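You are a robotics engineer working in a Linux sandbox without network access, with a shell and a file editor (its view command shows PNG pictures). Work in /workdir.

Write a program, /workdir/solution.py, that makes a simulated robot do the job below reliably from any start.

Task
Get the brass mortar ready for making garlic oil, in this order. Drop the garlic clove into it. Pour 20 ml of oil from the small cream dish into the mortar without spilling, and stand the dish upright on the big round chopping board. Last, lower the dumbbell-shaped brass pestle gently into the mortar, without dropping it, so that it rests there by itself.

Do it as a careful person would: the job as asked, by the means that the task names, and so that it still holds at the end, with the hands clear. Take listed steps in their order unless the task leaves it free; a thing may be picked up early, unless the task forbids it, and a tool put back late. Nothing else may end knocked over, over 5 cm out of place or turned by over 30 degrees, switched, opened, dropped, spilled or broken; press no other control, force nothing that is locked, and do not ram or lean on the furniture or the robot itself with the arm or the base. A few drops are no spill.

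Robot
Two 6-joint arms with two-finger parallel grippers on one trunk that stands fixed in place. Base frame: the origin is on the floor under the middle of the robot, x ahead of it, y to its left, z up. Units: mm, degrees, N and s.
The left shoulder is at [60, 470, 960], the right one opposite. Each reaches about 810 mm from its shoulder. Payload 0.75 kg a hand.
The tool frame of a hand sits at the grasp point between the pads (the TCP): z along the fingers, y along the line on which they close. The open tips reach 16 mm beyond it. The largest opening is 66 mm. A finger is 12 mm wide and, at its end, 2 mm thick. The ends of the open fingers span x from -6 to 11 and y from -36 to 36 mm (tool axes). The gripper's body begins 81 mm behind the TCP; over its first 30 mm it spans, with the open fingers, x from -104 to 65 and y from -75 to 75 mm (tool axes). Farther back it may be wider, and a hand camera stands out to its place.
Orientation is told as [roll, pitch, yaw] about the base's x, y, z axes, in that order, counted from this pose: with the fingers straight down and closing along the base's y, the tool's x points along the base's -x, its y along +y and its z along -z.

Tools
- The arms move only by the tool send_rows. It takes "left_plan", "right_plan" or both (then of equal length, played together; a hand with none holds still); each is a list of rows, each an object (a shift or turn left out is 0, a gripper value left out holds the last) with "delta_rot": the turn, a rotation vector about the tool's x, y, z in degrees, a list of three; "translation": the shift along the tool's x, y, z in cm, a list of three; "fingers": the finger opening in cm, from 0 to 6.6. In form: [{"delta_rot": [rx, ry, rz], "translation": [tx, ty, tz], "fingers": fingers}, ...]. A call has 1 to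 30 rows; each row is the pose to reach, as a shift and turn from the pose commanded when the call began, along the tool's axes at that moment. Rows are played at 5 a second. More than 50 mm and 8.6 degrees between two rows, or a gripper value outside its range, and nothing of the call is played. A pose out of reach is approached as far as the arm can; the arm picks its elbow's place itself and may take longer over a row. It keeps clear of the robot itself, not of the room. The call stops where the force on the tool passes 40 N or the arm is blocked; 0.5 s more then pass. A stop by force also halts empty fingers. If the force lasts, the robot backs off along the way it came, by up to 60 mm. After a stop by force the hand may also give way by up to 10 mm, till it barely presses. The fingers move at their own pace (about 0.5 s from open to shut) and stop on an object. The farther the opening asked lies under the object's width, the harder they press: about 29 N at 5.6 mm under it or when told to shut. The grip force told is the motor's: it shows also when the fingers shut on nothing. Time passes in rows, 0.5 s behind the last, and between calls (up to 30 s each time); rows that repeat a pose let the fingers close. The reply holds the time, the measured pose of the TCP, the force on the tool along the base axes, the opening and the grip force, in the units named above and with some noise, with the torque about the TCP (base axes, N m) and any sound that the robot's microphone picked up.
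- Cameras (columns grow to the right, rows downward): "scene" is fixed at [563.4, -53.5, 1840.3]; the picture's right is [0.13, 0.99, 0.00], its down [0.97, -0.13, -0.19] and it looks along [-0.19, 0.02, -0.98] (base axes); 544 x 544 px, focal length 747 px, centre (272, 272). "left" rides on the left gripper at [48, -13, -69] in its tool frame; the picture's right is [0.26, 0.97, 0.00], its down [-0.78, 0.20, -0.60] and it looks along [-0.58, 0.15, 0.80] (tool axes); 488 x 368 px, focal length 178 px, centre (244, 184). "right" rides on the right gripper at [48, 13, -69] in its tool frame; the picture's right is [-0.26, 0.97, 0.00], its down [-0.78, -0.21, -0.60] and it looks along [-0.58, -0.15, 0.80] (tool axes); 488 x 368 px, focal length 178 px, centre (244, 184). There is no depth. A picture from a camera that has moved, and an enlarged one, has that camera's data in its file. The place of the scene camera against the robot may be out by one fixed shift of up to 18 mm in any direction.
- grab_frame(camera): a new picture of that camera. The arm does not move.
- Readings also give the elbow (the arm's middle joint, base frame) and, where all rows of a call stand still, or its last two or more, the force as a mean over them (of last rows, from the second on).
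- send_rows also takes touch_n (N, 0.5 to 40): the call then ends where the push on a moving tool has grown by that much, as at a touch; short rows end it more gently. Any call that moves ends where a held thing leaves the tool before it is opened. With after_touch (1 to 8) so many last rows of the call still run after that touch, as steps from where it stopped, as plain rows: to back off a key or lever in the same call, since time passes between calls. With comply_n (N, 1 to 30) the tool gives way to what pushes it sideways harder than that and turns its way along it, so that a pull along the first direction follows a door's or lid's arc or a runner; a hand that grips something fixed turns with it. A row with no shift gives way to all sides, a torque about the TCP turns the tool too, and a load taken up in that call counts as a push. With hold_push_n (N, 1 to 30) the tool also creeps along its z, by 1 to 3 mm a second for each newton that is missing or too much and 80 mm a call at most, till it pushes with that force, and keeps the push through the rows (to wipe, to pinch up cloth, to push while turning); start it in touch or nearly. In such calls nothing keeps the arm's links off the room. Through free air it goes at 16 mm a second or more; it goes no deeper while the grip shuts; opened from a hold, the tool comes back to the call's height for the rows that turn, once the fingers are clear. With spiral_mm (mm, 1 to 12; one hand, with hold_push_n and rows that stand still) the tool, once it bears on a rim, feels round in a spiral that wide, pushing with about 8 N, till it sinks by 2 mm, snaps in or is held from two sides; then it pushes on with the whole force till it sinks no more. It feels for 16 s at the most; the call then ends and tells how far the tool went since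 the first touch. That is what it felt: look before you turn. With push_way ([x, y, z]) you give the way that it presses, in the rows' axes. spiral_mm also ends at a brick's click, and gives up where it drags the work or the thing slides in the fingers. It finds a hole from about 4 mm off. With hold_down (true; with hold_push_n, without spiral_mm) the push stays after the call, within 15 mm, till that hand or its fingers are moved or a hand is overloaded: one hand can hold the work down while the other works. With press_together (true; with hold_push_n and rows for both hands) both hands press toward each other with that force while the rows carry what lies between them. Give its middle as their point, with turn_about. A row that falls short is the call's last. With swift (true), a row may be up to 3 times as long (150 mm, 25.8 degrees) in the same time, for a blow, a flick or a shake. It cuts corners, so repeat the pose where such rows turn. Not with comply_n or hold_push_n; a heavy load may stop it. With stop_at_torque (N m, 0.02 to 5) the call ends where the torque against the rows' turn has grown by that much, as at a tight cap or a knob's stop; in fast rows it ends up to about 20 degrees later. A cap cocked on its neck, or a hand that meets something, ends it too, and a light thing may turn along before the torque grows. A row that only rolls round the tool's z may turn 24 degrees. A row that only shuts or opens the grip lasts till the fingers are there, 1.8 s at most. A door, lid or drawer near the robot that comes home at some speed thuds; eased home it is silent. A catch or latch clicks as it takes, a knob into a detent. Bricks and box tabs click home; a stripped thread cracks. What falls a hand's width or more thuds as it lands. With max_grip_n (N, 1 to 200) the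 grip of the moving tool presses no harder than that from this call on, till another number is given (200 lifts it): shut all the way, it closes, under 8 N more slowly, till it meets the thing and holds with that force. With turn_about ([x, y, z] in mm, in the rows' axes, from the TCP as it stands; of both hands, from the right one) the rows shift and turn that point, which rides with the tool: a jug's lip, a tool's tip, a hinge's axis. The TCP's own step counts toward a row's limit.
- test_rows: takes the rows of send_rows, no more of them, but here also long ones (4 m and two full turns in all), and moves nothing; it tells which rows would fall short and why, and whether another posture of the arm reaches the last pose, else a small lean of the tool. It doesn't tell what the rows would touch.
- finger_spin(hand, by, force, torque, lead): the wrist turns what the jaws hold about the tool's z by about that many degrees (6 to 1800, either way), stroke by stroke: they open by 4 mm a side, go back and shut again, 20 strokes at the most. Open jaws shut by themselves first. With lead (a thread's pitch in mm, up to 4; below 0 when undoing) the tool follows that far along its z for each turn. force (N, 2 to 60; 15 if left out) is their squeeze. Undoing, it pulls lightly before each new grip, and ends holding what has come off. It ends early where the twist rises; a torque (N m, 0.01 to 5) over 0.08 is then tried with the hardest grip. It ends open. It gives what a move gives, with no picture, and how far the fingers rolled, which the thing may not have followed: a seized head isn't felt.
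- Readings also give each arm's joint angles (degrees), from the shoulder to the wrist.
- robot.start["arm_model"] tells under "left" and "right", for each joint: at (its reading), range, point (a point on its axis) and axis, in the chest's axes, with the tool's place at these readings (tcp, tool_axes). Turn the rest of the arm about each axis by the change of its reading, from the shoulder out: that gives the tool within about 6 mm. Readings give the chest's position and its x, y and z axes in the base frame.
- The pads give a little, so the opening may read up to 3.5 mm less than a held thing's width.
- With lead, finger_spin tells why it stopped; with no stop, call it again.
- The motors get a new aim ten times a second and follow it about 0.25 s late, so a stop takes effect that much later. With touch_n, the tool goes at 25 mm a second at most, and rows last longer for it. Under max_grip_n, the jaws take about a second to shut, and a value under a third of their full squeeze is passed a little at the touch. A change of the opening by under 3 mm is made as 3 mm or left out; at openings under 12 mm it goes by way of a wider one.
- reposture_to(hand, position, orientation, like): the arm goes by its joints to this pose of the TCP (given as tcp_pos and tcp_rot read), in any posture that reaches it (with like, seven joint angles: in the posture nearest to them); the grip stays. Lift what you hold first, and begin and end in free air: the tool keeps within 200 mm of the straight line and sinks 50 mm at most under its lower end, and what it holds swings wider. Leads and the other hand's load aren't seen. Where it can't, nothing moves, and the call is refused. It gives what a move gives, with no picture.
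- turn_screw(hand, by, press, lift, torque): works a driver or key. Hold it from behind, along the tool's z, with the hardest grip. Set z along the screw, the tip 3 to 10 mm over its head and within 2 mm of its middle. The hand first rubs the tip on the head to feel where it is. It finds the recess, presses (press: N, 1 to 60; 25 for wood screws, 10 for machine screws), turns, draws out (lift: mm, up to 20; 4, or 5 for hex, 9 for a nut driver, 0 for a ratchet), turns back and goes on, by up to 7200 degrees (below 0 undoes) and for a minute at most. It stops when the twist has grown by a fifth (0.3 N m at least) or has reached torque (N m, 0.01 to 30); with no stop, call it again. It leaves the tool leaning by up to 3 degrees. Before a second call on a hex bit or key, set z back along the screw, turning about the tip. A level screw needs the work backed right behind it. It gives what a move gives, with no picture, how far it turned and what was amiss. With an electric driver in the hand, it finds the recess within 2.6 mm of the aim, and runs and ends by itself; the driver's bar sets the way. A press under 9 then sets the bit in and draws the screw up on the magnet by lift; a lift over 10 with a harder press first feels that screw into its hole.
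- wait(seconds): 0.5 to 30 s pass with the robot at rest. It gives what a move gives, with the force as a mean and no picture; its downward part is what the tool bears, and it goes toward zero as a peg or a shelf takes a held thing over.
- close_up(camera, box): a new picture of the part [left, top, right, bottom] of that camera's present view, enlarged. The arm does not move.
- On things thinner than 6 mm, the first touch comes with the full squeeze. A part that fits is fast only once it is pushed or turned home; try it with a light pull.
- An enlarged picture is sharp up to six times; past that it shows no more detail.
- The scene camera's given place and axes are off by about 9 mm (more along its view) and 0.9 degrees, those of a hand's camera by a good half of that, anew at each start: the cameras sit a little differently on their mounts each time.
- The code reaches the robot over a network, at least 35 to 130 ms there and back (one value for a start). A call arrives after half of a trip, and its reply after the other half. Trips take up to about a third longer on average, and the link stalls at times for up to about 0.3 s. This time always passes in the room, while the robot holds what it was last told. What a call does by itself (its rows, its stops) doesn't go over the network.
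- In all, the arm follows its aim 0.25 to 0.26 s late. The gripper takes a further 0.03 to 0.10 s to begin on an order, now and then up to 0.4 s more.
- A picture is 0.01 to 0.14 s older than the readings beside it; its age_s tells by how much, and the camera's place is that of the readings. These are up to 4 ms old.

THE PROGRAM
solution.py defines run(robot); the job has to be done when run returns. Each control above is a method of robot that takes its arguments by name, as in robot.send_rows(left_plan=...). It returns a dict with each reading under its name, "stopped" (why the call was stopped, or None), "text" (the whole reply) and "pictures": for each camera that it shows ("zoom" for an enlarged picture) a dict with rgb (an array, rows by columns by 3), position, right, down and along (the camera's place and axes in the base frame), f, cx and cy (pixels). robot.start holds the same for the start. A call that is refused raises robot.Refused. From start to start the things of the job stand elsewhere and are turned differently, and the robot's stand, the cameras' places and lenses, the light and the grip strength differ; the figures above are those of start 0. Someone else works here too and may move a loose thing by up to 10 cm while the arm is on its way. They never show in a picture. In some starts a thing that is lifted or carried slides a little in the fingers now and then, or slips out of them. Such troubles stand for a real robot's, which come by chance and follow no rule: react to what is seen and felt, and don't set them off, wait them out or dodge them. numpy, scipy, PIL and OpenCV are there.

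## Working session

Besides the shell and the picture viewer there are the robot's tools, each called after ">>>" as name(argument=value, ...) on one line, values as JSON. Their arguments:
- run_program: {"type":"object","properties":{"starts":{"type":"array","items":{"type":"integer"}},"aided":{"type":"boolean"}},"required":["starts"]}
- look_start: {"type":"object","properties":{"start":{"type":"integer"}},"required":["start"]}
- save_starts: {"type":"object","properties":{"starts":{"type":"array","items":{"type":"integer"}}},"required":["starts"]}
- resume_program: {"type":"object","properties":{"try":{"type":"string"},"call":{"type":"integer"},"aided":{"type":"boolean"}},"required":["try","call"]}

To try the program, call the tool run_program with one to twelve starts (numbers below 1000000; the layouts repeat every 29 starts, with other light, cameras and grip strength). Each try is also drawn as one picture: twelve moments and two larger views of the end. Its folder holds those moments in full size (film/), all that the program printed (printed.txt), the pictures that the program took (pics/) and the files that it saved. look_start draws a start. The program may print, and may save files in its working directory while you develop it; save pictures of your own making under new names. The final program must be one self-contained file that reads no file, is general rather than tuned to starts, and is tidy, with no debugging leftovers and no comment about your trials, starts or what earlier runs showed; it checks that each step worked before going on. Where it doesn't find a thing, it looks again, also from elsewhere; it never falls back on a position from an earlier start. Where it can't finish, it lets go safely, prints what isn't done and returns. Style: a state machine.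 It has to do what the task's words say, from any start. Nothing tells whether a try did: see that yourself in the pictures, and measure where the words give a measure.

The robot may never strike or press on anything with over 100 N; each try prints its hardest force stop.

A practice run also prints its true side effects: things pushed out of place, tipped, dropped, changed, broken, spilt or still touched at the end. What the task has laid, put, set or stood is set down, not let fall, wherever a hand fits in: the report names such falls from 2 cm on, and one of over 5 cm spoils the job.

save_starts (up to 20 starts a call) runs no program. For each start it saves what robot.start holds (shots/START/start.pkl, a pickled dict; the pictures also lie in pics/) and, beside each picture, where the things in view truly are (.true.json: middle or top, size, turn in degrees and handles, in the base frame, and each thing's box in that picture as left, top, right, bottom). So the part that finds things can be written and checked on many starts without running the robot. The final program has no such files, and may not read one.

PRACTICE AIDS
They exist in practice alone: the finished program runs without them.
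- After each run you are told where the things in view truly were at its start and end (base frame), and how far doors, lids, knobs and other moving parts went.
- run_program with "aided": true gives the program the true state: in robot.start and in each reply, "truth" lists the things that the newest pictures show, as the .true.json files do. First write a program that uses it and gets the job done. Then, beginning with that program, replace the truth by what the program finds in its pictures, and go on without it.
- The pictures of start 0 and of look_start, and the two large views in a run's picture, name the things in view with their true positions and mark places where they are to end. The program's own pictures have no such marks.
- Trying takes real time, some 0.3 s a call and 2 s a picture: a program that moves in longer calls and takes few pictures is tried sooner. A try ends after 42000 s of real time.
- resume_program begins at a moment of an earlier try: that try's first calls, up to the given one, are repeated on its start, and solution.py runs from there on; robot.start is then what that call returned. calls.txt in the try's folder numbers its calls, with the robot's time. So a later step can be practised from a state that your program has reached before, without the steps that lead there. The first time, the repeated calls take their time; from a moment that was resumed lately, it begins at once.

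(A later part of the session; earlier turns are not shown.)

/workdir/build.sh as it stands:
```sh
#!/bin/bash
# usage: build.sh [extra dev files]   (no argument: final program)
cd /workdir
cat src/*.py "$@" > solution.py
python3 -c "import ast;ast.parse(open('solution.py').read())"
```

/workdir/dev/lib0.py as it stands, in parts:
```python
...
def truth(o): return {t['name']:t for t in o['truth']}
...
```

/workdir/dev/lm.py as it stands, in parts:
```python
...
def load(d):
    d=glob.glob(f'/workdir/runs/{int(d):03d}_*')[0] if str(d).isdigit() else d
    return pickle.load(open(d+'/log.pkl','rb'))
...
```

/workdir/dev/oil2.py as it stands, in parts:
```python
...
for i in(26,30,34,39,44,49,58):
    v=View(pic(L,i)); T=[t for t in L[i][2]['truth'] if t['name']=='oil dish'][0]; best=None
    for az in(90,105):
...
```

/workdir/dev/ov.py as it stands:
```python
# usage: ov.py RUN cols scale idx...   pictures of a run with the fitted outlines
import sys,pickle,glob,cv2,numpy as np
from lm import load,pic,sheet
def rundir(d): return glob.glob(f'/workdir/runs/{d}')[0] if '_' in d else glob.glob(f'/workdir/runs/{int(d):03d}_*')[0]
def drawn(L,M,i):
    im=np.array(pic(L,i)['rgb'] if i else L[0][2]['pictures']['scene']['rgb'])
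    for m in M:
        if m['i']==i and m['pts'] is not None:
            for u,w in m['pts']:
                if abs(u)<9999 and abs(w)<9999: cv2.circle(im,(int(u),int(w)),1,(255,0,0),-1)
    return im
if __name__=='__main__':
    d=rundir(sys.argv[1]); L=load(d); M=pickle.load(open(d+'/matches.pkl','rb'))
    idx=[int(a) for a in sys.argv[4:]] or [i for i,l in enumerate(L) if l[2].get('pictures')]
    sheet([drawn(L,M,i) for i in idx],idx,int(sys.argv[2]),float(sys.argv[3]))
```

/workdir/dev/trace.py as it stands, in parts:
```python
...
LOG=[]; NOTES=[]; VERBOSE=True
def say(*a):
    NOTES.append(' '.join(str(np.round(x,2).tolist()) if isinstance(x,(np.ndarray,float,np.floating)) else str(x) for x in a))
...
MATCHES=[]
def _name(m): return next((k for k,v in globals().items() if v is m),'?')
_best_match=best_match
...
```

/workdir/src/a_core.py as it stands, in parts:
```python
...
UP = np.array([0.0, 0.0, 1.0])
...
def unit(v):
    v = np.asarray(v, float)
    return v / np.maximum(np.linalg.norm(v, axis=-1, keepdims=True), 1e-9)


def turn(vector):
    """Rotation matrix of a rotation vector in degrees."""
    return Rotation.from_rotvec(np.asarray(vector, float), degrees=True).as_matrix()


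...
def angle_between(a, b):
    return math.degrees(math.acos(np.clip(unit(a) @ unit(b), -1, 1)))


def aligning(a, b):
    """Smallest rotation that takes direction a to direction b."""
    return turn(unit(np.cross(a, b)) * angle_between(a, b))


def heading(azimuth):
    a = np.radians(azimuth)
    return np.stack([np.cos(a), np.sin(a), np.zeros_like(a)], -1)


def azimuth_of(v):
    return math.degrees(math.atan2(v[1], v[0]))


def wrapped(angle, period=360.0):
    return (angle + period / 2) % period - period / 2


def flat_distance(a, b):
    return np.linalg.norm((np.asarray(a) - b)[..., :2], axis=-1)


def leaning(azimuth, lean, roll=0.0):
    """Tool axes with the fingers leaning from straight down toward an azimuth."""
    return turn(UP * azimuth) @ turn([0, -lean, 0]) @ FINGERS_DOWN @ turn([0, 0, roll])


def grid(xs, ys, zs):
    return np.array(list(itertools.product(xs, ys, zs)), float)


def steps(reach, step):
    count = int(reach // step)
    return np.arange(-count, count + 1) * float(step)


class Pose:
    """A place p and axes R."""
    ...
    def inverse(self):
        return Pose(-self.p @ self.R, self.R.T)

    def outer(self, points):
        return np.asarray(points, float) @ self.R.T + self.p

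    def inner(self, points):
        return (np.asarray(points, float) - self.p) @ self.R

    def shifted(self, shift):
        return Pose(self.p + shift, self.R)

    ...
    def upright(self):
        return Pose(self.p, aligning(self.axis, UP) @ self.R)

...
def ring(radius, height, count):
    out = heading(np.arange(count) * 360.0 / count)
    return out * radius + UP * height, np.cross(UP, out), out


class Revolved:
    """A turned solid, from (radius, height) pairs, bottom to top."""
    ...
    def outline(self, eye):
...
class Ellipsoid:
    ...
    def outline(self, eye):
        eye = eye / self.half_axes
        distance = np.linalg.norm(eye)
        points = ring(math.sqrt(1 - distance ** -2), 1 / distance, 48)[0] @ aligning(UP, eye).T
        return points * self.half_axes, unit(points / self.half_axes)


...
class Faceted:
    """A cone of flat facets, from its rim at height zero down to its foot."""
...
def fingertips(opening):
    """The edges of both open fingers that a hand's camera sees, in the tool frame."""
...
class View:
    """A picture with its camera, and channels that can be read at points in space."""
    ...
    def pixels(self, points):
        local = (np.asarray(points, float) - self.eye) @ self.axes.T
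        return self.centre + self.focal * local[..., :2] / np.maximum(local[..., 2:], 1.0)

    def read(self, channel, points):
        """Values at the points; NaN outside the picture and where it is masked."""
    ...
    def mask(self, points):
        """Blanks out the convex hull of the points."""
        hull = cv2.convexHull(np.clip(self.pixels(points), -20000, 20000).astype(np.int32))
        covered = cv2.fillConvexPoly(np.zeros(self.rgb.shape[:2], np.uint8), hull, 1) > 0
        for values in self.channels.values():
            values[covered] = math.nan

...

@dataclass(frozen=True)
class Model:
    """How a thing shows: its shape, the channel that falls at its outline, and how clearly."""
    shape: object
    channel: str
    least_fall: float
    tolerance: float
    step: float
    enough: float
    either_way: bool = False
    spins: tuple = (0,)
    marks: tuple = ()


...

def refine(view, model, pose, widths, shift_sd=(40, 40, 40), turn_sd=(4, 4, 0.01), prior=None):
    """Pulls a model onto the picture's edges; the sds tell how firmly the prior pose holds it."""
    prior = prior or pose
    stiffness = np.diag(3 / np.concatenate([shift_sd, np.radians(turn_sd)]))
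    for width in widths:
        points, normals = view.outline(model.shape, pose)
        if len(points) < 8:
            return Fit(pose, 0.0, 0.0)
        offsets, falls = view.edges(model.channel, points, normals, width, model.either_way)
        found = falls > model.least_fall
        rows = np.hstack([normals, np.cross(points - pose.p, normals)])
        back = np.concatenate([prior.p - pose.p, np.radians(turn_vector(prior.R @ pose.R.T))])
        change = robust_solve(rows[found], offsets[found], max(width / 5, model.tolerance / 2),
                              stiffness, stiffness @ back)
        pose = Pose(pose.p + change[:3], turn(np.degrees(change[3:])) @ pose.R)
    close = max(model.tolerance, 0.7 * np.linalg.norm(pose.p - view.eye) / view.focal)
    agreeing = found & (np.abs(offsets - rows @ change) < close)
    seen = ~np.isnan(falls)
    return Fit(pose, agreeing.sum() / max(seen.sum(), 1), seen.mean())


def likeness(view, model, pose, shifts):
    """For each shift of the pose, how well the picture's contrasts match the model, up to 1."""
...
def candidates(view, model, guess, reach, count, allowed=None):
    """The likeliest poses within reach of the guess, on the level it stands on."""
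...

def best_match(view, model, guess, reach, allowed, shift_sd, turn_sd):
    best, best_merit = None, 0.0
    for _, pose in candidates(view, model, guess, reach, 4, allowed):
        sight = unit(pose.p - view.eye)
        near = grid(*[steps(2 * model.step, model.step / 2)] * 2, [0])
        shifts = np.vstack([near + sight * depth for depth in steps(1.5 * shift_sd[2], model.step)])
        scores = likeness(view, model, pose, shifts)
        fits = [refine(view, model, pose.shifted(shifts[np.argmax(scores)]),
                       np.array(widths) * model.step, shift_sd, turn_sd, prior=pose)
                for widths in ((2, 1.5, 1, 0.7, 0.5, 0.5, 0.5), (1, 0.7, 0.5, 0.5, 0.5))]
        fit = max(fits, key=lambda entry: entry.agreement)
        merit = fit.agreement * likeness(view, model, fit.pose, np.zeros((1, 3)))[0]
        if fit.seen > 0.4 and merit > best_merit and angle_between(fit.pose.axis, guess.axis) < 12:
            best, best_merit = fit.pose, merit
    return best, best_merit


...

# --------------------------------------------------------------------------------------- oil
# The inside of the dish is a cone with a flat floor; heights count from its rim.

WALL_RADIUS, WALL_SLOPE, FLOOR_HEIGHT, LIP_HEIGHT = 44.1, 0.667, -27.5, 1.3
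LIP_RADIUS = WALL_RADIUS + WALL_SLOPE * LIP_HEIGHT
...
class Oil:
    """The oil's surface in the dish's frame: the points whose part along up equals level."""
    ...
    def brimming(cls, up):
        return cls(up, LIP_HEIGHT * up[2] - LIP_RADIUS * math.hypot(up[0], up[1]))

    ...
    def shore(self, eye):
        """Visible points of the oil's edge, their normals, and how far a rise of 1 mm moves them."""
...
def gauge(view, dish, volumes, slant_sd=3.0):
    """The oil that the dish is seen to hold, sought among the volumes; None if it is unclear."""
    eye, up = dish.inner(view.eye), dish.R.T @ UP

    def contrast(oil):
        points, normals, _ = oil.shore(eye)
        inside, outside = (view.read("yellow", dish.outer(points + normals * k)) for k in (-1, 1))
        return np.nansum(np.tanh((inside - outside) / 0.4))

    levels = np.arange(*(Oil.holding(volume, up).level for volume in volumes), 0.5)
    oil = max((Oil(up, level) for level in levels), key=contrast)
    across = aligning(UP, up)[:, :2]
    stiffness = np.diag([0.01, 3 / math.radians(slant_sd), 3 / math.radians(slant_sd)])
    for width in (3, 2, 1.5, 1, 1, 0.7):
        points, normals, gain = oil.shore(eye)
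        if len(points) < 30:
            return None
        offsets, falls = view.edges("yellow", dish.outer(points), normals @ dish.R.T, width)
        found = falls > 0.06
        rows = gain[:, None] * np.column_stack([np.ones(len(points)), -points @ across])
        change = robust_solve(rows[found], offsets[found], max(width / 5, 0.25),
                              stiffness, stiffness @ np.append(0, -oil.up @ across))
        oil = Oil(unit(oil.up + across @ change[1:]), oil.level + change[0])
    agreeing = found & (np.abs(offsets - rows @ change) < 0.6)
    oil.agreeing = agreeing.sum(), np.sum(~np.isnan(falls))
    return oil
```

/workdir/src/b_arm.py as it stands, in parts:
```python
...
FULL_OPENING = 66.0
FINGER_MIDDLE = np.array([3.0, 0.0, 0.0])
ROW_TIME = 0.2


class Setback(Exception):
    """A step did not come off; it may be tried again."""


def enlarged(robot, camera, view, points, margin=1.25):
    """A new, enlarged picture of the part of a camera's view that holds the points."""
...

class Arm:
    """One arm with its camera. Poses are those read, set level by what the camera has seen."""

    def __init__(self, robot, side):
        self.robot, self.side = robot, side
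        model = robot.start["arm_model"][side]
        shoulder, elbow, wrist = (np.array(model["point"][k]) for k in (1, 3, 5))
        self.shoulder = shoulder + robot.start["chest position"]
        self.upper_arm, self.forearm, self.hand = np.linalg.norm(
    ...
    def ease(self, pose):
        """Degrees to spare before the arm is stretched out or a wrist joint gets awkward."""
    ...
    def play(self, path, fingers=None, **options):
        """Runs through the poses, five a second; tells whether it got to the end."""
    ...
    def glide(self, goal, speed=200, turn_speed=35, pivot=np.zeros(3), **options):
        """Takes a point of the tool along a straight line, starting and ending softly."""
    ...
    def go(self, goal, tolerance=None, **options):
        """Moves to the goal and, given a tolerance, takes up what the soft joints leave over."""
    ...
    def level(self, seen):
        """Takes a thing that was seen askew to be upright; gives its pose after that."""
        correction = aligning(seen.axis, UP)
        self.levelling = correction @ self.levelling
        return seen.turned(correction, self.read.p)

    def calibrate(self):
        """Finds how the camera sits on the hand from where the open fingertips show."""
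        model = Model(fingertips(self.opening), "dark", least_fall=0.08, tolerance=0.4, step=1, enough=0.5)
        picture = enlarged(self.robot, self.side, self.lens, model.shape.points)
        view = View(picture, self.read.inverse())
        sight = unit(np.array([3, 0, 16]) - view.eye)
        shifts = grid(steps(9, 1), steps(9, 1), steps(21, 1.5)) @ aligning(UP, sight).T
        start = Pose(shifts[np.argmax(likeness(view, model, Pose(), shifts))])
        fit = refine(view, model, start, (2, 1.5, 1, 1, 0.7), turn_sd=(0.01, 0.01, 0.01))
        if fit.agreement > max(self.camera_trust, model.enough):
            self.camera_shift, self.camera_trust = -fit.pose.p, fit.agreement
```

```bash
cd /workdir; python3 - <<'E'
s=open('src/a_core.py').read()
a=s.index('@dataclass(frozen=True)\nclass Model:'); b=s.index('@dataclass\nclass Fit:')
s=s[:a]+'''@dataclass(frozen=True, eq=False)
class Model:
    """How a thing shows: its shape, the channel that falls at its outline, and how clearly."""
    name: str
    shape: object
    channel: str
    least_fall: float
    tolerance: float
    step: float
    enough: float
    either_way: bool = False
    spins: tuple = (0,)
    marks: tuple = ()
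    shift_sd: tuple = (40, 40, 15)
    turn_sd: tuple = (4, 4, 90)


'''+s[b:]
s=s.replace('''def refine(view, model, pose, widths, shift_sd=(40, 40, 40), turn_sd=(4, 4, 0.01), prior=None):
    """Pulls a model onto the picture's edges; the sds tell how firmly the prior pose holds it."""
    prior = prior or pose
    stiffness = np.diag(3 / np.concatenate([shift_sd, np.radians(turn_sd)]))
''','''def refine(view, model, pose, widths, prior):
    """Pulls a model onto the picture's edges; its sds tell how firmly the prior pose holds it."""
    stiffness = np.diag(3 / np.concatenate([model.shift_sd, np.radians(model.turn_sd)]))
''')
a=s.index('def best_match('); b=s.index('# --------------------------------------------------------------------------------------- oil')
s=s[:a]+'''def matches(view, model, guess, reach, allowed=None):
    """Poses near the guess that the picture bears out, each after its merit, the best first."""
    found = []
    for _, pose in candidates(view, model, guess, reach, 6, allowed):
        sight = unit(pose.p - view.eye)
        near = grid(*[steps(2 * model.step, model.step / 2)] * 2, [0])
        shifts = np.vstack([near + sight * depth for depth in steps(1.5 * model.shift_sd[2], model.step)])
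        start = pose.shifted(shifts[np.argmax(likeness(view, model, pose, shifts))])
        for widths in ((2, 1.5, 1, 0.7, 0.5, 0.5, 0.5), (1, 0.7, 0.5, 0.5, 0.5)):
            fit = refine(view, model, start, np.array(widths) * model.step, pose)
            if fit.seen > 0.3 and angle_between(fit.pose.axis, guess.axis) < 3 * model.turn_sd[0]:
                found.append((fit.agreement * likeness(view, model, fit.pose, np.zeros((1, 3)))[0], fit.pose))
    distinct = []
    for merit, pose in sorted(found, key=lambda entry: -entry[0]):
        if all(flat_distance(pose.p, other.p) > 8 * model.step for _, other in distinct):
            distinct.append((merit, pose))
    return distinct


def find(view, model, guess, reach, allowed=None):
    """The model's pose near the guess, or None where the picture does not show it."""
    return next((pose for merit, pose in matches(view, model, guess, reach, allowed)
                 if merit >= model.enough), None)


# ------------------------------------------------------------------------------------ things

COUNTER_TOP = 850.0
BOARD_RADIUS, BOARD_HEIGHT = 178.0, 16.0
MORTAR_RADIUS, MORTAR_HEIGHT, MORTAR_FLOOR = 62.0, 77.0, 16.0
DISH_RADIUS, DISH_FOOT, DISH_HEIGHT = 47.3, 28.0, 32.7
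PESTLE_RADIUS, PESTLE_HEIGHT = 20.5, 168.0
CLOVE_SIZE = np.array([16.0, 9.5, 8.5])

BOARD = Model("board", Revolved([(176.4, 0), (177.8, 3), (177.8, 13), (175.7, 16)], 8), "light",
              least_fall=0.08, tolerance=1.2, step=6, enough=0.25)

MORTAR = Model("mortar", Revolved([(48.0, 0), (46.7, 5), (44.8, 15), (50.0, 35), (54.8, 55), (59.4, 70),
                                   (61.1, 74), (57.4, 77)], 4), "gold",
               least_fall=0.1, tolerance=1.0, step=4, enough=0.4)

PESTLE = Model("pestle", Revolved([(11.7, 0), (17.9, 6), (17.7, 14), (15.9, 35), (11, 58), (9.4, 80),
                                   (9.8, 140), (13, 152), (14.8, 159), (10.1, 165), (4.8, 168)], 3), "gold",
               least_fall=0.1, tolerance=1.5, step=3, enough=0.4)

CLOVE = Model("clove", Ellipsoid(CLOVE_SIZE), "white", least_fall=0.02, tolerance=0.8, step=1.5,
              enough=0.45, either_way=True, spins=tuple(range(0, 180, 30)),
              shift_sd=(40, 40, 4), turn_sd=(3, 3, 90))

DISH = Model("dish", Faceted(DISH_RADIUS, DISH_FOOT, DISH_HEIGHT, 18), "white", least_fall=0.05,
             tolerance=0.5, step=3, enough=0.4, spins=(0, 10),
             marks=(("gold", ring(25, -14, 24)[0], ring(41, -5, 24)[0]),))

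HELD_DISH = replace(DISH, least_fall=0.03, either_way=True, shift_sd=(5, 5, 5), turn_sd=(5, 5, 20))


'''+s[b:]
s=s.replace("44.1, 0.667, -27.5, 1.3","43.45, 0.595, -29.5, 1.3")
s=s.replace('''    oil.agreeing = agreeing.sum(), np.sum(~np.isnan(falls))
    return oil
''','''    return oil if agreeing.sum() > max(35, 0.65 * np.sum(~np.isnan(falls))) else None
''')
open('src/a_core.py','w').write(s)

s=open('src/b_arm.py').read()
s=s.replace('''class Arm:''','''class SceneCamera:
    def __init__(self, robot):
        self.robot = robot
        self.lens = View(robot.start["pictures"]["scene"])

    def view(self, points=None, margin=1.25):
        if points is None:
            return View(self.robot.grab_frame(camera="scene")["pictures"]["scene"])
        return View(enlarged(self.robot, "scene", self.lens, points, margin))


class Arm:''')
s=s.replace('''model = Model(fingertips(self.opening), "dark", least_fall=0.08, tolerance=0.4, step=1, enough=0.5)''','''model = Model("fingers", fingertips(self.opening), "dark", least_fall=0.08, tolerance=0.4,
                      step=1, enough=0.5, shift_sd=(40, 40, 40), turn_sd=(0.01, 0.01, 0.01))''')
s=s.replace("(2, 1.5, 1, 1, 0.7), turn_sd=(0.01, 0.01, 0.01))","(2, 1.5, 1, 1, 0.7), start)")
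s=s.replace('''ROW_TIME = 0.2
''','''ROW_TIME = 0.2
HAND_BODY = np.vstack([grid([-40, 0, 40], steps(75, 25), [-81, -111]),
                       grid([-104, -72], steps(30, 30), [-81, -111]),
                       grid([65], steps(30, 30), [-60, -90]),
                       grid([-35, 35], [-35, 35], [-150, -200])])
''')
open('src/b_arm.py','w').write(s)

s=open('dev/trace.py').read()
a=s.index('def _name'); b=s.index('_cal=')
s=s[:a]+'''_matches=matches
def matches(view,model,guess,reach,*a):
    t=_time.process_time(); r=_matches(view,model,guess,reach,*a); m,p=r[0] if r else (0.,None)
    say(f' ? #{len(LOG)-1}',model.name,'reach',reach,'merit',[round(float(x[0]),2) for x in r],*(() if p is None else (p.p.round(1),'moved',(p.p-guess.p).round(1),'tilt',angle_between(p.axis,UP))),'cpu',_time.process_time()-t)
    MATCHES.append(dict(i=len(LOG)-1,name=model.name,eye=view.eye,axes=view.axes,guess=(guess.p,guess.R),reach=reach,merit=m,pose=None if p is None else (p.p,p.R),pts=None if p is None else view.pixels(view.outline(model.shape,p)[0])))
    return r
_gauge=gauge
def gauge(view,dish,*a,**k):
    o=_gauge(view,dish,*a,**k)
    say(f' ~ #{len(LOG)-1} oil',*(('unclear',) if o is None else (o.volume,'dish tilt',angle_between(dish.axis,UP),'oil tilt',angle_between(o.up,UP),'off',angle_between(dish.R@o.up,UP))))
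    MATCHES.append(dict(i=len(LOG)-1,name='oil',eye=view.eye,axes=view.axes,pose=(dish.p,dish.R),volume=o and o.volume,pts=None if o is None else view.pixels(dish.outer(o.shore(dish.inner(view.eye))[0]))))
    return o
'''+s[b:]
open('dev/trace.py','w').write(s)
E
cat > src/c_job.py <<'E'


# --------------------------------------------------------------------------------------- job

DOSE = 20.0
MOVED_AT_MOST = 140.0
STANDING_HEIGHT = {BOARD: COUNTER_TOP, MORTAR: COUNTER_TOP + BOARD_HEIGHT, PESTLE: COUNTER_TOP,
                   DISH: COUNTER_TOP + DISH_HEIGHT, CLOVE: COUNTER_TOP + BOARD_HEIGHT + CLOVE_SIZE[2]}
BULK = {BOARD: (BOARD_RADIUS, 0, BOARD_HEIGHT), MORTAR: (MORTAR_RADIUS, 0, MORTAR_HEIGHT),
        PESTLE: (PESTLE_RADIUS, 0, PESTLE_HEIGHT), DISH: (DISH_RADIUS, -DISH_HEIGHT, LIP_HEIGHT),
        CLOVE: (CLOVE_SIZE[0] + 8, -CLOVE_SIZE[2], CLOVE_SIZE[2])}


def hull_of(model, pose):
    radius, bottom, top = BULK[model]
    return pose.outer(np.vstack([ring(radius, height, 12)[0] for height in np.linspace(bottom, top, 4)]))


def clove_grip(clove, azimuth, lean):
    """Fingers on both flanks of the clove, their tips just off the surface it lies on."""
    along = azimuth_of(clove.R[:, 0])
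    axes = leaning(azimuth + wrapped(along - azimuth, 180), lean)
    return Pose(clove.p - axes @ (FINGER_MIDDLE + [0, 0, 11]), axes)


def dish_grip(dish, azimuth):
    """A pinch on the near wall, slanted a little so that the camera looks into the dish."""
    axes = leaning(azimuth, 29.5, 90) @ turn([0, 12, 0])
    return Pose(dish.p - heading(azimuth) * 45 - axes @ (FINGER_MIDDLE + [0, 0, 1.5]), axes)


def pestle_grip(pestle, azimuth, lean):
    """Fingers round the shaft, above its centre of weight and under the knob."""
    axes = leaning(azimuth, lean)
    return Pose(pestle.p + UP * 115 - axes @ (FINGER_MIDDLE + [0, 0, 3]), axes)


def tilt_that_leaves(volume):
    tilts = np.arange(60.0, 0, -1)
    left = [Oil.brimming(turn([tilt, 0, 0]) @ UP).volume for tilt in tilts]
    return float(np.interp(volume, left, tilts))


class Job:
    def __init__(self, robot):
        self.robot = robot
        self.left, self.right = Arm(robot, "left"), Arm(robot, "right")
        self.scene = SceneCamera(robot)
        self.places = {}
        self.held = None
        self.in_hand = None
        self.clove_offset = np.zeros(3)
        self.oil_at_first = None

    # -- looking

    def spot(self, camera, model, guess, reach, allowed=None):
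        """Seeks a thing in a camera's whole picture and makes sure of it in an enlarged one."""
        rough = [guess]
        if reach > 15:
            found = matches(self.masked(camera.view(), model), model, guess, reach, allowed)
            rough = [pose for merit, pose in found[:3] if merit > model.enough / 3]
        for pose in rough:
            view = self.masked(camera.view(hull_of(model, pose), 1.3), model)
            fitted = find(view, model, pose, min(reach, 12))
            if fitted:
                return fitted
        return None

    def masked(self, view, model):
        """Blanks out what would be taken for part of the model."""
        if self.held is DISH and model is not DISH:
            dish = self.right.pose @ self.in_hand
            view.mask(dish.outer(np.vstack([ring(DISH_RADIUS + 3, 2, 18)[0],
                                            ring(DISH_FOOT + 3, -DISH_HEIGHT, 18)[0]])))
        return view

    def sight(self, arm, model, reach=12):
        """Fits a thing anew by a hand's camera, seeking farther off if it has been moved."""
        for radius in (reach, MOVED_AT_MOST):
            pose = self.spot(arm, model, self.places[model].upright(), radius)
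            if pose:
                self.places[model] = pose if model is CLOVE else arm.level(pose)
                return self.places[model]
        raise Setback(f"the {model.name} is not to be seen where it was")

    # -- moving

    def clearance(self, pose, spared=()):
        """The gap between the hand's body, with its load, and the things."""
        points = pose.outer(HAND_BODY)
        if self.held:
            points = np.vstack([points, hull_of(self.held, pose @ self.in_hand)])
        gaps = [np.maximum(flat_distance(points, place.p) - BULK[model][0],
                           points[:, 2] - place.p[2] - BULK[model][2]).min()
                for model, place in self.places.items() if model is not self.held and model not in spared]
        return min(gaps + [60])

    def comfort(self, arm, *poses, spared=()):
        return min(min(arm.ease(pose), self.clearance(pose, spared) / 2) for pose in poses)

    def travel(self, arm, goal, **options):
        """Goes to the goal by the shortest of some ways round the things."""
        start = arm.pose
        back = -heading(arm.bearing(goal.p))
        ways = [[goal]] + [[start.toward(goal, share).shifted(back * away + UP * up) for share in shares]
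                           + [goal] for away, up in ((0, 40), (50, 0), (50, 40), (0, 90), (100, 0), (100, 60))
                           for shares in ((0.5,), (0.1, 0.9))]

        def merit(way):
            poses = [a.toward(b, share) for a, b in zip([start] + way, way) for share in np.arange(1, 7) / 6]
            return min(self.comfort(arm, *poses[:-1]), 14) - 0.2 * ways.index(way)

        way = max(ways, key=merit)
        for pose in way[:-1]:
            arm.go(pose, **{**options, "tolerance": None})
        arm.go(goal, **options)

    def close_in(self, arm, model, grip, stages):
        """Brings the open fingers round a thing, looking again after each stage."""
        for back, opening in stages + [(0, None)] * 2:
            goal = grip(self.places[model])
            if opening is None and np.linalg.norm(goal.p - arm.pose.p) < 2.5:
                return
            arm.go(goal.shifted(-goal.axis * back), tolerance=1.5 + back / 15, speed=70, fingers=opening)
            before = self.places[model]
            if flat_distance(self.sight(arm, model).p, before.p) > 10 + back / 3:
                raise Setback(f"the {model.name} has moved")

    # -- states

    def survey(self):
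        board = self.spot(self.scene, BOARD, Pose([550, 0, COUNTER_TOP]), 400)
        self.places[BOARD] = board
        for model in (MORTAR, DISH, PESTLE):
            guess = Pose(board.p + UP * (STANDING_HEIGHT[model] - COUNTER_TOP))
            pose = self.spot(self.scene, model, guess, 500)
            if pose:
                self.places[model] = pose
        for model, pose in self.places.items():
            self.places[model] = Pose([*pose.p[:2], STANDING_HEIGHT[model]], pose.upright().R)

    def pick_clove(self):
        arm = self.left
        board = self.places[BOARD]
        azimuth = arm.bearing(board.p)
        self.travel(arm, Pose(board.p - heading(azimuth) * 130 + UP * 170, leaning(azimuth, 10)),
                    fingers=FULL_OPENING)
        arm.calibrate()
        board = self.sight(arm, BOARD, 60)
        mortar = self.places[MORTAR]
        clove = self.spot(arm, CLOVE, Pose(board.p + UP * (BOARD_HEIGHT + CLOVE_SIZE[2])), BOARD_RADIUS - 10,
                          lambda points: flat_distance(points, mortar.p) > MORTAR_RADIUS + 15)
        self.places[CLOVE] = clove
        azimuth, lean = max(((azimuth + turned, lean) for turned in (-45, 45) for lean in (25, 15, 5)),
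                            key=lambda way: min(self.comfort(arm, clove_grip(clove, *way)), 15))
        goal = clove_grip(clove, azimuth, lean)
        azimuth = azimuth_of(goal.axis)
        self.travel(arm, goal.shifted(-goal.axis * 75))
        self.sight(arm, BOARD, 12)
        self.sight(arm, CLOVE, 30)
        self.close_in(arm, CLOVE, lambda pose: clove_grip(pose, azimuth, lean), [(30, 50), (0, 50)])
        self.held, self.in_hand = CLOVE, arm.pose.inverse() @ self.places[CLOVE]
        arm.fingers(0, max_grip_n=7)
        arm.go(arm.pose.shifted(UP * 60), speed=80)
        if not 10 < arm.opening < 36:
            raise Setback("the clove is not in the fingers")

    def drop_clove(self):
        arm = self.left
        azimuth = arm.bearing(self.places[MORTAR].p)
        ahead = heading(azimuth)

        def release(lean):
            axes = leaning(azimuth, lean)
            return Pose(self.places[MORTAR].p + ahead * 22 + UP * (MORTAR_HEIGHT + 2) - axes @ self.in_hand.p, axes)

        lean = max(range(30, 60, 3), key=lambda lean: min(arm.ease(release(lean)), 12,
                                                          arm.ease(release(lean).shifted(UP * 30 - ahead * 20))))
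        self.travel(arm, release(lean).shifted(UP * 50 - ahead * 110))
        self.sight(arm, MORTAR, 50)
        arm.go(release(lean).shifted(UP * 30 - ahead * 30), tolerance=5)
        self.sight(arm, MORTAR)
        arm.go(release(lean), tolerance=3, speed=60)
        arm.view()
        arm.fingers(34, max_grip_n=200)
        self.held = None
        del self.places[CLOVE]
        arm.go(arm.pose.shifted(UP * 50 - ahead * 40), speed=100)
        arm.view(hull_of(MORTAR, self.places[MORTAR]))
        arm.go(Pose(arm.shoulder + [240, -120, 160], leaning(azimuth, 15)))
        self.scene.view(hull_of(MORTAR, self.places[MORTAR]), 1.6)

    def pick_dish(self):
        arm = self.right
        dish = self.places[DISH]
        bearing = arm.bearing(dish.p)
        azimuth = max(bearing + np.arange(-30, 50, 5),
                      key=lambda way: min(self.comfort(arm, dish_grip(dish, way), spared=(DISH,)), 7))
        goal = dish_grip(dish, azimuth)
        self.travel(arm, goal.shifted(UP * 40 - goal.axis * 80), fingers=FULL_OPENING)
        arm.calibrate()
        self.sight(arm, DISH, 60)
        self.close_in(arm, DISH, lambda pose: dish_grip(pose, azimuth), [(45, FULL_OPENING), (20, 26), (0, 26)])
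        dish = self.places[DISH]
        self.oil_at_first = gauge(arm.view(hull_of(DISH, dish), 1.1), dish, (15, 80)).volume
        self.held, self.in_hand = DISH, arm.pose.inverse() @ dish
        arm.fingers(0, max_grip_n=6)
        arm.fingers(0, max_grip_n=200)
        self.feel_dish()
        arm.go(self.levelled_dish().shifted(UP * 30), speed=40, turn_speed=10)
        self.feel_dish()

    def levelled_dish(self):
        return (self.right.pose @ self.in_hand).upright() @ self.in_hand.inverse()

    def feel_dish(self):
        """Looks how the dish lies in the fingers; gives the oil in it if that is clear."""
        arm = self.right
        expected = arm.pose @ self.in_hand
        view = arm.view(hull_of(DISH, expected), 1.15)
        found = [match for twist in (0, -11, 11) for match in matches(
            view, HELD_DISH, expected.turned(turn(arm.pose.axis * twist), arm.pose.p), 6)]
        merit, dish = max(found, key=lambda entry: entry[0], default=(0, None))
        if merit < HELD_DISH.enough:
            raise Setback("the dish is not in the fingers")
        self.in_hand = arm.pose.inverse() @ dish
        oil = gauge(view, dish, (5, 80))
        if oil:
            arm.level(Pose(dish.p, aligning(UP, dish.R @ oil.up)))
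        return oil

    def pouring_pose(self, azimuth, side, tilt):
        """The hand's pose with the dish tilted to one side, its lip over the mortar's middle."""
        dish = Pose(R=leaning(0, 29.5, 90)) @ self.in_hand
        dish = dish.upright()
        dish = Pose(R=turn(UP * (azimuth - azimuth_of(dish.p))) @ dish.R)
        toward = heading(azimuth + side)
        dish = dish.shifted(-toward * LIP_RADIUS).turned(turn(np.cross(UP, toward) * tilt), np.zeros(3))
        lowest = dish.outer(ring(DISH_FOOT, -DISH_HEIGHT, 36)[0])[:, 2].min()
        dish = dish.shifted(self.places[MORTAR].p + toward * 4 + UP * (MORTAR_HEIGHT + 14 - lowest))
        return dish @ self.in_hand.inverse()

    def pour(self):
        arm = self.right
        wanted = self.oil_at_first - DOSE
        steepest = tilt_that_leaves(wanted) + 3
        bearing = arm.bearing(self.places[MORTAR].p)
        way = max(itertools.product(bearing + steps(40, 5), (60, 75, 90)),
                  key=lambda way: self.comfort(arm, *[self.pouring_pose(*way, tilt) for tilt in (0, steepest)],
                                               spared=(MORTAR,)))
        say('way',way,bearing,[arm.ease(self.pouring_pose(*way,t)) for t in(0,steepest)])
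        hover = self.pouring_pose(*way, 0).shifted(UP * 22)
        arm.go(self.levelled_dish().shifted(UP * (hover.p[2] - arm.pose.p[2])), speed=60, turn_speed=15)
        self.travel(arm, hover, speed=70, turn_speed=15)
        self.feel_dish()
        self.sight(arm, MORTAR, 40)
        bias, volume = 0.0, self.oil_at_first
        for _ in range(6):
            arm.go(self.pouring_pose(*way, 0).shifted(UP * 8), tolerance=4, speed=40, turn_speed=10)
            self.feel_dish()
            self.sight(arm, MORTAR)
            excess = volume - wanted
            tilt = tilt_that_leaves(wanted + (0.35 * excess if excess > 4 else 0)) + bias
            arm.glide(self.pouring_pose(*way, tilt - 8), speed=40, turn_speed=12)
            arm.glide(self.pouring_pose(*way, tilt - 2), speed=30, turn_speed=6)
            for _ in range(5):
                reached = angle_between((arm.pose @ self.in_hand).axis, UP)
                if reached > tilt - 0.25:
                    break
                arm.glide(self.pouring_pose(*way, tilt), speed=20, turn_speed=3)
            self.robot.wait(seconds=2)
            self.scene.view(hull_of(MORTAR, self.places[MORTAR]), 1.6)
            say('TILT',tilt,reached,ROBOT.truth.get('oil dish'))
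            arm.glide(self.pouring_pose(*way, 0).shifted(UP * 15), speed=40, turn_speed=12)
            self.robot.wait(seconds=1)
            before, volume = volume, self.feel_dish().volume
            if volume < before - 1.5:
                bias = reached - tilt_that_leaves(volume)
            else:
                bias += 1.0
            say('POURED',self.oil_at_first-volume,'bias',bias)
            if volume < wanted + 1:
                return

    def set_dish(self):
        arm = self.right
        board, mortar = self.places[BOARD], self.places[MORTAR]
        dish = (arm.pose @ self.in_hand).upright()
        carried = azimuth_of(dish.p - arm.pose.p)
        spots = board.p + grid(steps(120, 15), steps(120, 15), [0])
        spots[:, 2] = mortar.p[2] + DISH_HEIGHT
        spots = spots[(flat_distance(spots, board.p) < 115) & (flat_distance(spots, mortar.p) > 135)]
        goals = [Pose(spot, turn(UP * (arm.bearing(spot) + turned - carried)) @ dish.R)
                 for spot in spots for turned in steps(30, 10)]
        goal = max(goals, key=lambda pose: self.comfort(arm, pose @ self.in_hand.inverse(), spared=(BOARD,)))
        say('set',goal.p-mortar.p,self.comfort(arm, goal @ self.in_hand.inverse(), spared=(BOARD,)),arm.ease(goal @ self.in_hand.inverse()))
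        self.travel(arm, goal.shifted(UP * 100) @ self.in_hand.inverse(), speed=70, turn_speed=15)
        self.feel_dish()
        arm.view()
        arm.go(goal.shifted(UP * 22) @ self.in_hand.inverse(), tolerance=4, speed=50, turn_speed=15)
        self.feel_dish()
        arm.view()
        self.lower(arm, 45)
        self.feel_dish()
        self.places[DISH], self.held = arm.pose @ self.in_hand, None
        arm.fingers(26)
        arm.go(arm.pose.shifted(-arm.pose.axis * 45), speed=50)
        gauge(arm.view(hull_of(DISH, self.places[DISH]), 1.1), self.sight(arm, DISH), (5, 80))
        arm.go(arm.pose.shifted(UP * 80))

    def lower(self, arm, depth):
        start = arm.pose
        arm.play([start.shifted(-UP * way) for way in np.arange(3, depth, 3)], touch_n=4)
        say('LOWERED',arm.pose.p-start.p,arm.stopped)

    def pick_pestle(self):
        arm = self.right
        pestle, mortar = self.places[PESTLE], self.places[MORTAR]
        azimuth = arm.bearing(pestle.p)
        targets = [(pestle, azimuth)] + [(mortar.shifted(UP * height), arm.bearing(mortar.p))
                                         for height in (MORTAR_FLOOR, MORTAR_HEIGHT + 20)]
        lean = max(range(35, 66, 3), key=lambda lean: min(
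            [12] + [arm.ease(pestle_grip(pose, way, lean)) for pose, way in targets]))
        goal = pestle_grip(pestle, azimuth, lean)
        self.travel(arm, goal.shifted(-goal.axis * 110), fingers=FULL_OPENING)
        arm.calibrate()
        self.sight(arm, PESTLE, 60)
        self.close_in(arm, PESTLE, lambda pose: pestle_grip(pose, azimuth, lean),
                      [(50, FULL_OPENING), (0, FULL_OPENING)])
        self.held, self.in_hand = PESTLE, arm.pose.inverse() @ self.places[PESTLE]
        arm.fingers(0, max_grip_n=6)
        arm.fingers(0, max_grip_n=200)
        arm.view()
        arm.go(arm.pose.shifted(UP * 30), speed=50)
        pose = self.spot(arm, PESTLE, arm.pose @ self.in_hand, 12)
        self.in_hand = arm.pose.inverse() @ pose

    def set_pestle(self):
        arm = self.right
        azimuth = arm.bearing(self.places[MORTAR].p)
        ahead = heading(azimuth)
        pestle = (arm.pose @ self.in_hand).upright()
        axes = turn(UP * (azimuth - azimuth_of(arm.pose.axis))) @ pestle.R

        def over(height):
            return Pose(self.places[MORTAR].p + [-12, 10, height], axes) @ self.in_hand.inverse()

        hover = over(MORTAR_HEIGHT + 30).shifted(-ahead * 110)
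        arm.go(arm.pose.shifted(UP * (hover.p[2] - arm.pose.p[2]) - heading(arm.bearing(arm.pose.p)) * 50), speed=80)
        self.travel(arm, hover, speed=90, turn_speed=20)
        self.sight(arm, MORTAR, 40)
        arm.go(over(MORTAR_HEIGHT + 20), tolerance=4, speed=70)
        arm.view()
        arm.go(over(MORTAR_FLOOR + 35), tolerance=3, speed=50)
        arm.view()
        self.lower(arm, 60)
        arm.view()
        say('pestle foot',(arm.pose@self.in_hand).p-self.places[MORTAR].p,ROBOT.truth.get('pestle'))
        self.places[PESTLE], self.held = arm.pose @ self.in_hand, None
        arm.fingers(FULL_OPENING)
        arm.view()
        arm.go(arm.pose.shifted(-ahead * 110 + UP * 30), speed=60)
        arm.view()
        self.scene.view(hull_of(MORTAR, self.places[MORTAR]), 1.6)


def run(robot):
    job = Job(robot)
    for state in (job.survey, job.pick_clove, job.drop_clove, job.pick_dish, job.pour, job.set_dish,
                  job.pick_pestle, job.set_pestle):
        say('==',state.__name__)
        state()
E
./build.sh dev/trace.py
```

```text
(no output)
```

>>> run_program(starts=[0,1], aided=true)

```text
start 0: the program ran to its end; ended at 10 s after 18 calls; force stops 0; side effects: none; picture: runs/007_start0/film.png
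truly, at the start (base frame, mm): garlic clove middle [433.0, 65.0, 874.0], turned -88.0 degrees; brass mortar middle [495.0, -55.0, 905.0], turned -90.0 degrees; oil dish middle [423.0, -219.0, 867.0], turned -95.0 degrees; chopping board middle [535.0, 35.0, 858.0], turned -90.0 degrees; pestle middle [605.0, -200.0, 934.0], turned -90.0 degrees; dish rag middle [429.0, -396.0, 868.0], its own corners [[469.0, -329.0, 854.0], [434.0, -416.0, 853.0], [364.0, -448.0, 826.0], [360.0, -304.0, 844.0]], 32% lying open; chilli squeeze bottle middle [455.0, -498.0, 955.0], turned -90.0 degrees; bag clip middle [611.0, -200.0, 1473.0], turned -90.0 degrees
truly, at the end (base frame, mm): garlic clove middle [433.0, 65.0, 874.0], turned -88.0 degrees; brass mortar middle [495.0, -55.0, 905.0], turned -90.0 degrees; oil dish middle [423.0, -219.0, 867.0], turned -95.0 degrees; chopping board middle [535.0, 35.0, 858.0], turned -90.0 degrees; pestle middle [605.0, -200.0, 934.0], turned -90.0 degrees; cabinet drawer middle [499.0, 83.0, 688.0], slid to 0.0 (shut 0.0, open 260.0); dish rag middle [429.0, -396.0, 868.0], its own corners [[469.0, -329.0, 854.0], [434.0, -416.0, 853.0], [364.0, -448.0, 826.0], [360.0, -304.0, 844.0]], 32% lying open; chilli squeeze bottle middle [455.0, -498.0, 955.0], turned -90.0 degrees; carrier bag middle [796.0, -20.0, 1236.0], turned -90.0 degrees; bag clip middle [611.0, -200.0, 1473.0], turned -90.0 degrees
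truly, parts that move: cabinet drawer slides from 0 (shut) to 260 (open) mm: 0 at the start, 0 to 0 on the way, 0 at the end
Traceback (most recent call last):
  File "solution.py", line 1078, in run
    try: _run(r)
         ~~~~^^^
  File "solution.py", line 1040, in run
    state()
    ~~~~~^^
  File "solution.py", line 827, in pick_clove
    self.sight(arm, BOARD, 12)
    ~~~~~~~~~~^^^^^^^^^^^^^^^^
  File "solution.py", line 752, in sight
    raise Setback(f"the {model.name} is not to be seen where it was")
<run_path>.Setback: the board is not to be seen where it was

start 1: the program ran to its end; ended at 10 s after 17 calls; force stops 0; side effects: none; picture: runs/007_start1/film.png
truly, at the start (base frame, mm): garlic clove middle [483.0, 115.0, 874.0], turned -88.0 degrees; brass mortar middle [545.0, -5.0, 905.0], turned -90.0 degrees; oil dish middle [606.0, -257.0, 867.0], turned 73.0 degrees; chopping board middle [585.0, 85.0, 858.0], turned -90.0 degrees; pestle middle [655.0, -150.0, 934.0], turned -90.0 degrees; dish rag middle [479.0, -346.0, 868.0], its own corners [[519.0, -279.0, 854.0], [484.0, -366.0, 853.0], [414.0, -398.0, 826.0], [410.0, -254.0, 844.0]], 32% lying open
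truly, at the end (base frame, mm): garlic clove middle [483.0, 115.0, 874.0], turned -88.0 degrees; brass mortar middle [545.0, -5.0, 905.0], turned -90.0 degrees; oil dish middle [606.0, -257.0, 867.0], turned 73.0 degrees; chopping board middle [585.0, 85.0, 858.0], turned -90.0 degrees; pestle middle [655.0, -150.0, 934.0], turned -90.0 degrees; cabinet drawer middle [549.0, 133.0, 688.0], slid to 0.0 (shut 0.0, open 260.0); carrier bag middle [846.0, 30.0, 1236.0], turned -90.0 degrees; carrier bag middle [856.0, 103.0, 1229.0], turned -77.0 degrees; sink scraper middle [628.0, 396.0, 859.0], turned -88.0 degrees; dish soap bottle middle [782.0, 432.0, 957.0], turned -40.0 degrees; dish rag middle [479.0, -346.0, 868.0], its own corners [[519.0, -279.0, 854.0], [484.0, -366.0, 853.0], [414.0, -398.0, 826.0], [410.0, -254.0, 844.0]], 32% lying open
truly, parts that move: cabinet drawer slides from 0 (shut) to 260 (open) mm: 0 at the start, 0 to 0 on the way, 0 at the end
Traceback (most recent call last):
  File "solution.py", line 1078, in run
    try: _run(r)
         ~~~~^^^
  File "solution.py", line 1040, in run
    state()
    ~~~~~^^
  File "solution.py", line 826, in pick_clove
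    self.travel(arm, goal.shifted(-goal.axis * 75))
    ~~~~~~~~~~~^^^^^^^^^^^^^^^^^^^^^^^^^^^^^^^^^^^^
  File "solution.py", line 784, in travel
    arm.go(goal, **options)
    ~~~~~~^^^^^^^^^^^^^^^^^
  File "solution.py", line 633, in go
    raise Setback(f"the {self.side} hand did not get where it was sent ({self.stopped})")
<run_path>.Setback: the left hand did not get where it was sent (None)
```

```bash
cd /workdir; cut -c1-200 runs/007_start0/notes.txt | head -24;  cut -c1-200 runs/007_start1/notes.txt | head -22; cd dev; python3 ov.py 007_start0 4 0.8; python3 -c "
from lm import *
L=load('/workdir/runs/007_start1'); print(L[-1][2]['text'][:600])"
```

```text
== survey
 ? #1 board reach 400 merit [0.52, 0.05, 0.04, 0.03, 0.02] [517.3, 52.1, 858.6] moved [-32.7, 52.1, 8.6] tilt 0.69 cpu 0.25
 ? #2 board reach 12 merit [0.51] [517.7, 52.2, 858.9] moved [0.4, 0.0, 0.4] tilt 1.0 cpu 0.03
 ? #3 mortar reach 500 merit [0.91, 0.15, 0.04, 0.02] [477.2, -38.5, 875.2] moved [-40.5, -90.6, 0.3] tilt 1.16 cpu 0.4
 ? #4 mortar reach 12 merit [0.98] [477.0, -39.3, 881.6] moved [-0.2, -0.9, 6.4] tilt 1.87 cpu 0.03
 ? #5 dish reach 500 merit [0.98, 0.1, 0.05, 0.02] [404.4, -201.5, 889.8] moved [-113.3, -253.6, -1.8] tilt 0.57 cpu 1.08
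 ? #6 dish reach 12 merit [0.95] [404.0, -202.1, 885.1] moved [-0.4, -0.7, -4.7] tilt 0.44 cpu 0.04
 ? #7 pestle reach 500 merit [0.32, 0.19, 0.16, 0.16, 0.08, 0.06] [591.2, -208.2, 856.0] moved [73.6, -260.3, -2.9] tilt 0.91 cpu 0.61
 ? #8 pestle reach 12 merit [0.46] [592.4, -208.7, 849.1] moved [1.2, -0.5, -6.9] tilt 2.42 cpu 0.03
== pick_clove
   #9 l n10 d [-149.0, 41.2, 127.1] -> [420.3, 139.7, 1027.5] [-0.3, -10.6, -42.4] F [2.8, -2.8, 6.8] op 66.0 0.0 q [42, 18, 72, 0, 79, 0]  t 5.7
 cal left [-6.53, -2.32, 1.99] 0.75
 ? #11 board reach 60 merit [0.49] [531.0, 29.1, 855.2] moved [13.4, -23.1, 5.2] tilt 0.11 cpu 0.02
 ? #12 board reach 12 merit [0.53] [531.2, 29.2, 854.6] moved [0.1, 0.1, -0.5] tilt 0.02 cpu 0.02
 ? #13 clove reach 168.0 merit [0.81, 0.79, 0.74] [431.3, 65.3, 879.9] moved [-99.8, 36.1, 0.8] tilt 0.25 cpu 0.55
 ? #14 clove reach 12 merit [0.76] [430.2, 66.4, 881.4] moved [-1.0, 1.0, 1.6] tilt 0.85 cpu 0.06
   #15 l n13 d [-26.0, -18.5, 73.0] -> [435.4, 100.3, 955.9] [-0.2, -24.7, -99.9] F [-17.5, 11.1, -3.9] op 66.0 0.0 q [36, 28, 74, 24, 69, -71]  t 9.8
 ? #16 board reach 12 merit [0.2] [534.9, 30.5, 857.4] moved [3.8, 1.3, 2.9] tilt 1.34 cpu 0.02
 ? #17 board reach 140.0 merit [0.19, 0.05, 0.01] [535.1, 30.6, 857.4] moved [4.0, 1.4, 2.8] tilt 1.31 cpu 0.1
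 ? #18 board reach 12 merit [0.22] [535.9, 30.8, 863.9] moved [0.8, 0.2, 6.5] tilt 2.41 cpu 0.02
Traceback (most recent call last):
  File "solution.py", line 1078, in run
    try: _run(r)
         ~~~~^^^
== survey
 ? #1 board reach 400 merit [0.7, 0.08, 0.05, 0.03, 0.02] [601.7, 93.0, 860.9] moved [51.7, 93.0, 10.9] tilt 0.71 cpu 0.21
 ? #2 board reach 12 merit [0.69] [601.4, 93.0, 861.6] moved [-0.3, -0.1, 0.7] tilt 0.64 cpu 0.03
 ? #3 mortar reach 500 merit [0.95, 0.01, 0.01, 0.01, 0.01] [563.0, 3.2, 878.0] moved [-38.4, -89.7, 0.4] tilt 0.75 cpu 0.45
 ? #4 mortar reach 12 merit [0.95] [560.6, 2.3, 884.0] moved [-2.5, -0.9, 6.0] tilt 0.69 cpu 0.03
 ? #5 dish reach 500 merit [0.95, 0.08, 0.06, 0.04, 0.03] [625.4, -249.2, 890.5] moved [24.0, -342.1, -3.8] tilt 0.79 cpu 1.15
 ? #6 dish reach 12 merit [0.85] [627.2, -249.9, 887.2] moved [1.7, -0.8, -3.2] tilt 0.38 cpu 0.04
 ? #7 pestle reach 500 merit [0.73, 0.24, 0.17] [677.7, -142.8, 849.4] moved [76.2, -235.7, -12.2] tilt 0.34 cpu 0.61
 ? #8 pestle reach 12 merit [0.39] [674.6, -141.7, 853.2] moved [-3.0, 1.0, 3.7] tilt 1.01 cpu 0.04
 ? #9 pestle reach 12 merit [0.24] [534.5, 47.4, 862.7] moved [-2.2, -0.4, 0.6] tilt 2.39 cpu 0.04
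 ? #10 pestle reach 12 merit [0.23] [541.7, -45.5, 859.4] moved [0.1, 0.4, -1.3] tilt 0.35 cpu 0.04
== pick_clove
   #11 l n10 d [-223.4, 64.0, 126.1] -> [490.4, 166.9, 1021.6] [-0.5, -9.5, -34.5] F [-21.7, 13.0, -8.4] op 65.9 0.0 q [35, 28, 58, 0, 85, 0]  t 7.1
 cal left [0.99, -4.03, 2.03] 0.72
 ? #13 board reach 60 merit [0.59] [578.3, 84.1, 852.1] moved [-23.1, -8.9, 2.1] tilt 3.8 cpu 0.03
 ? #14 board reach 12 merit [0.59] [578.2, 84.2, 852.1] moved [-0.1, 0.1, -0.0] tilt 3.81 cpu 0.03
 ? #15 clove reach 168.0 merit [0.89, 0.88, 0.78, 0.66] [673.4, -58.3, 878.9] moved [85.8, -148.6, 0.1] tilt 0.04 cpu 0.52
 ? #16 clove reach 12 merit [0.78, 0.69] [669.7, -56.5, 878.9] moved [-3.7, 1.8, -0.0] tilt 0.03 cpu 0.06
   #17 l n10 d [-230.2, -67.0, 103.5] -> [548.2, 106.4, 999.2] [-2.0, -14.8, -42.2] F [-12.3, 10.1, -3.3] op 65.9 0.0 q [36, 54, 16, 4, 96, -6]  t 10.2
Traceback (most recent call last):
  File "solution.py", line 1078, in run
    try: _run(r)
time: 10.2
left_tcp_pos: [548.2, 106.4, 999.2]
left_tcp_rot: [-2.0, -14.8, -42.2]
left_contact_force: [-12.3, 10.1, -3.3]
left_wrist_torque: [-0.1, -0.29, 0.06]
left_opening: 65.9
left_gripper_force: 0.0
left_joint angles: [35.5, 53.9, 0.0, 15.8, 3.7, 95.8, -6.2]
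left_elbow: [286.1, 309.0, 1088.9]
left hand out of reach, approached as far as the arm can: row 4 (row 4: the arm is stretched; short by 9.0 mm and 1.0 degrees)
right_tcp_pos: [258.0, -133.1, 1172.8]
right_tcp_rot: [-0.4, 0.3, 0.0]
right_contact_force: [-2.3, -1.2, -1.0]
right_wrist_torque: [0.03, -0.09, -0.04]
right_opening: 65.9
ri
```

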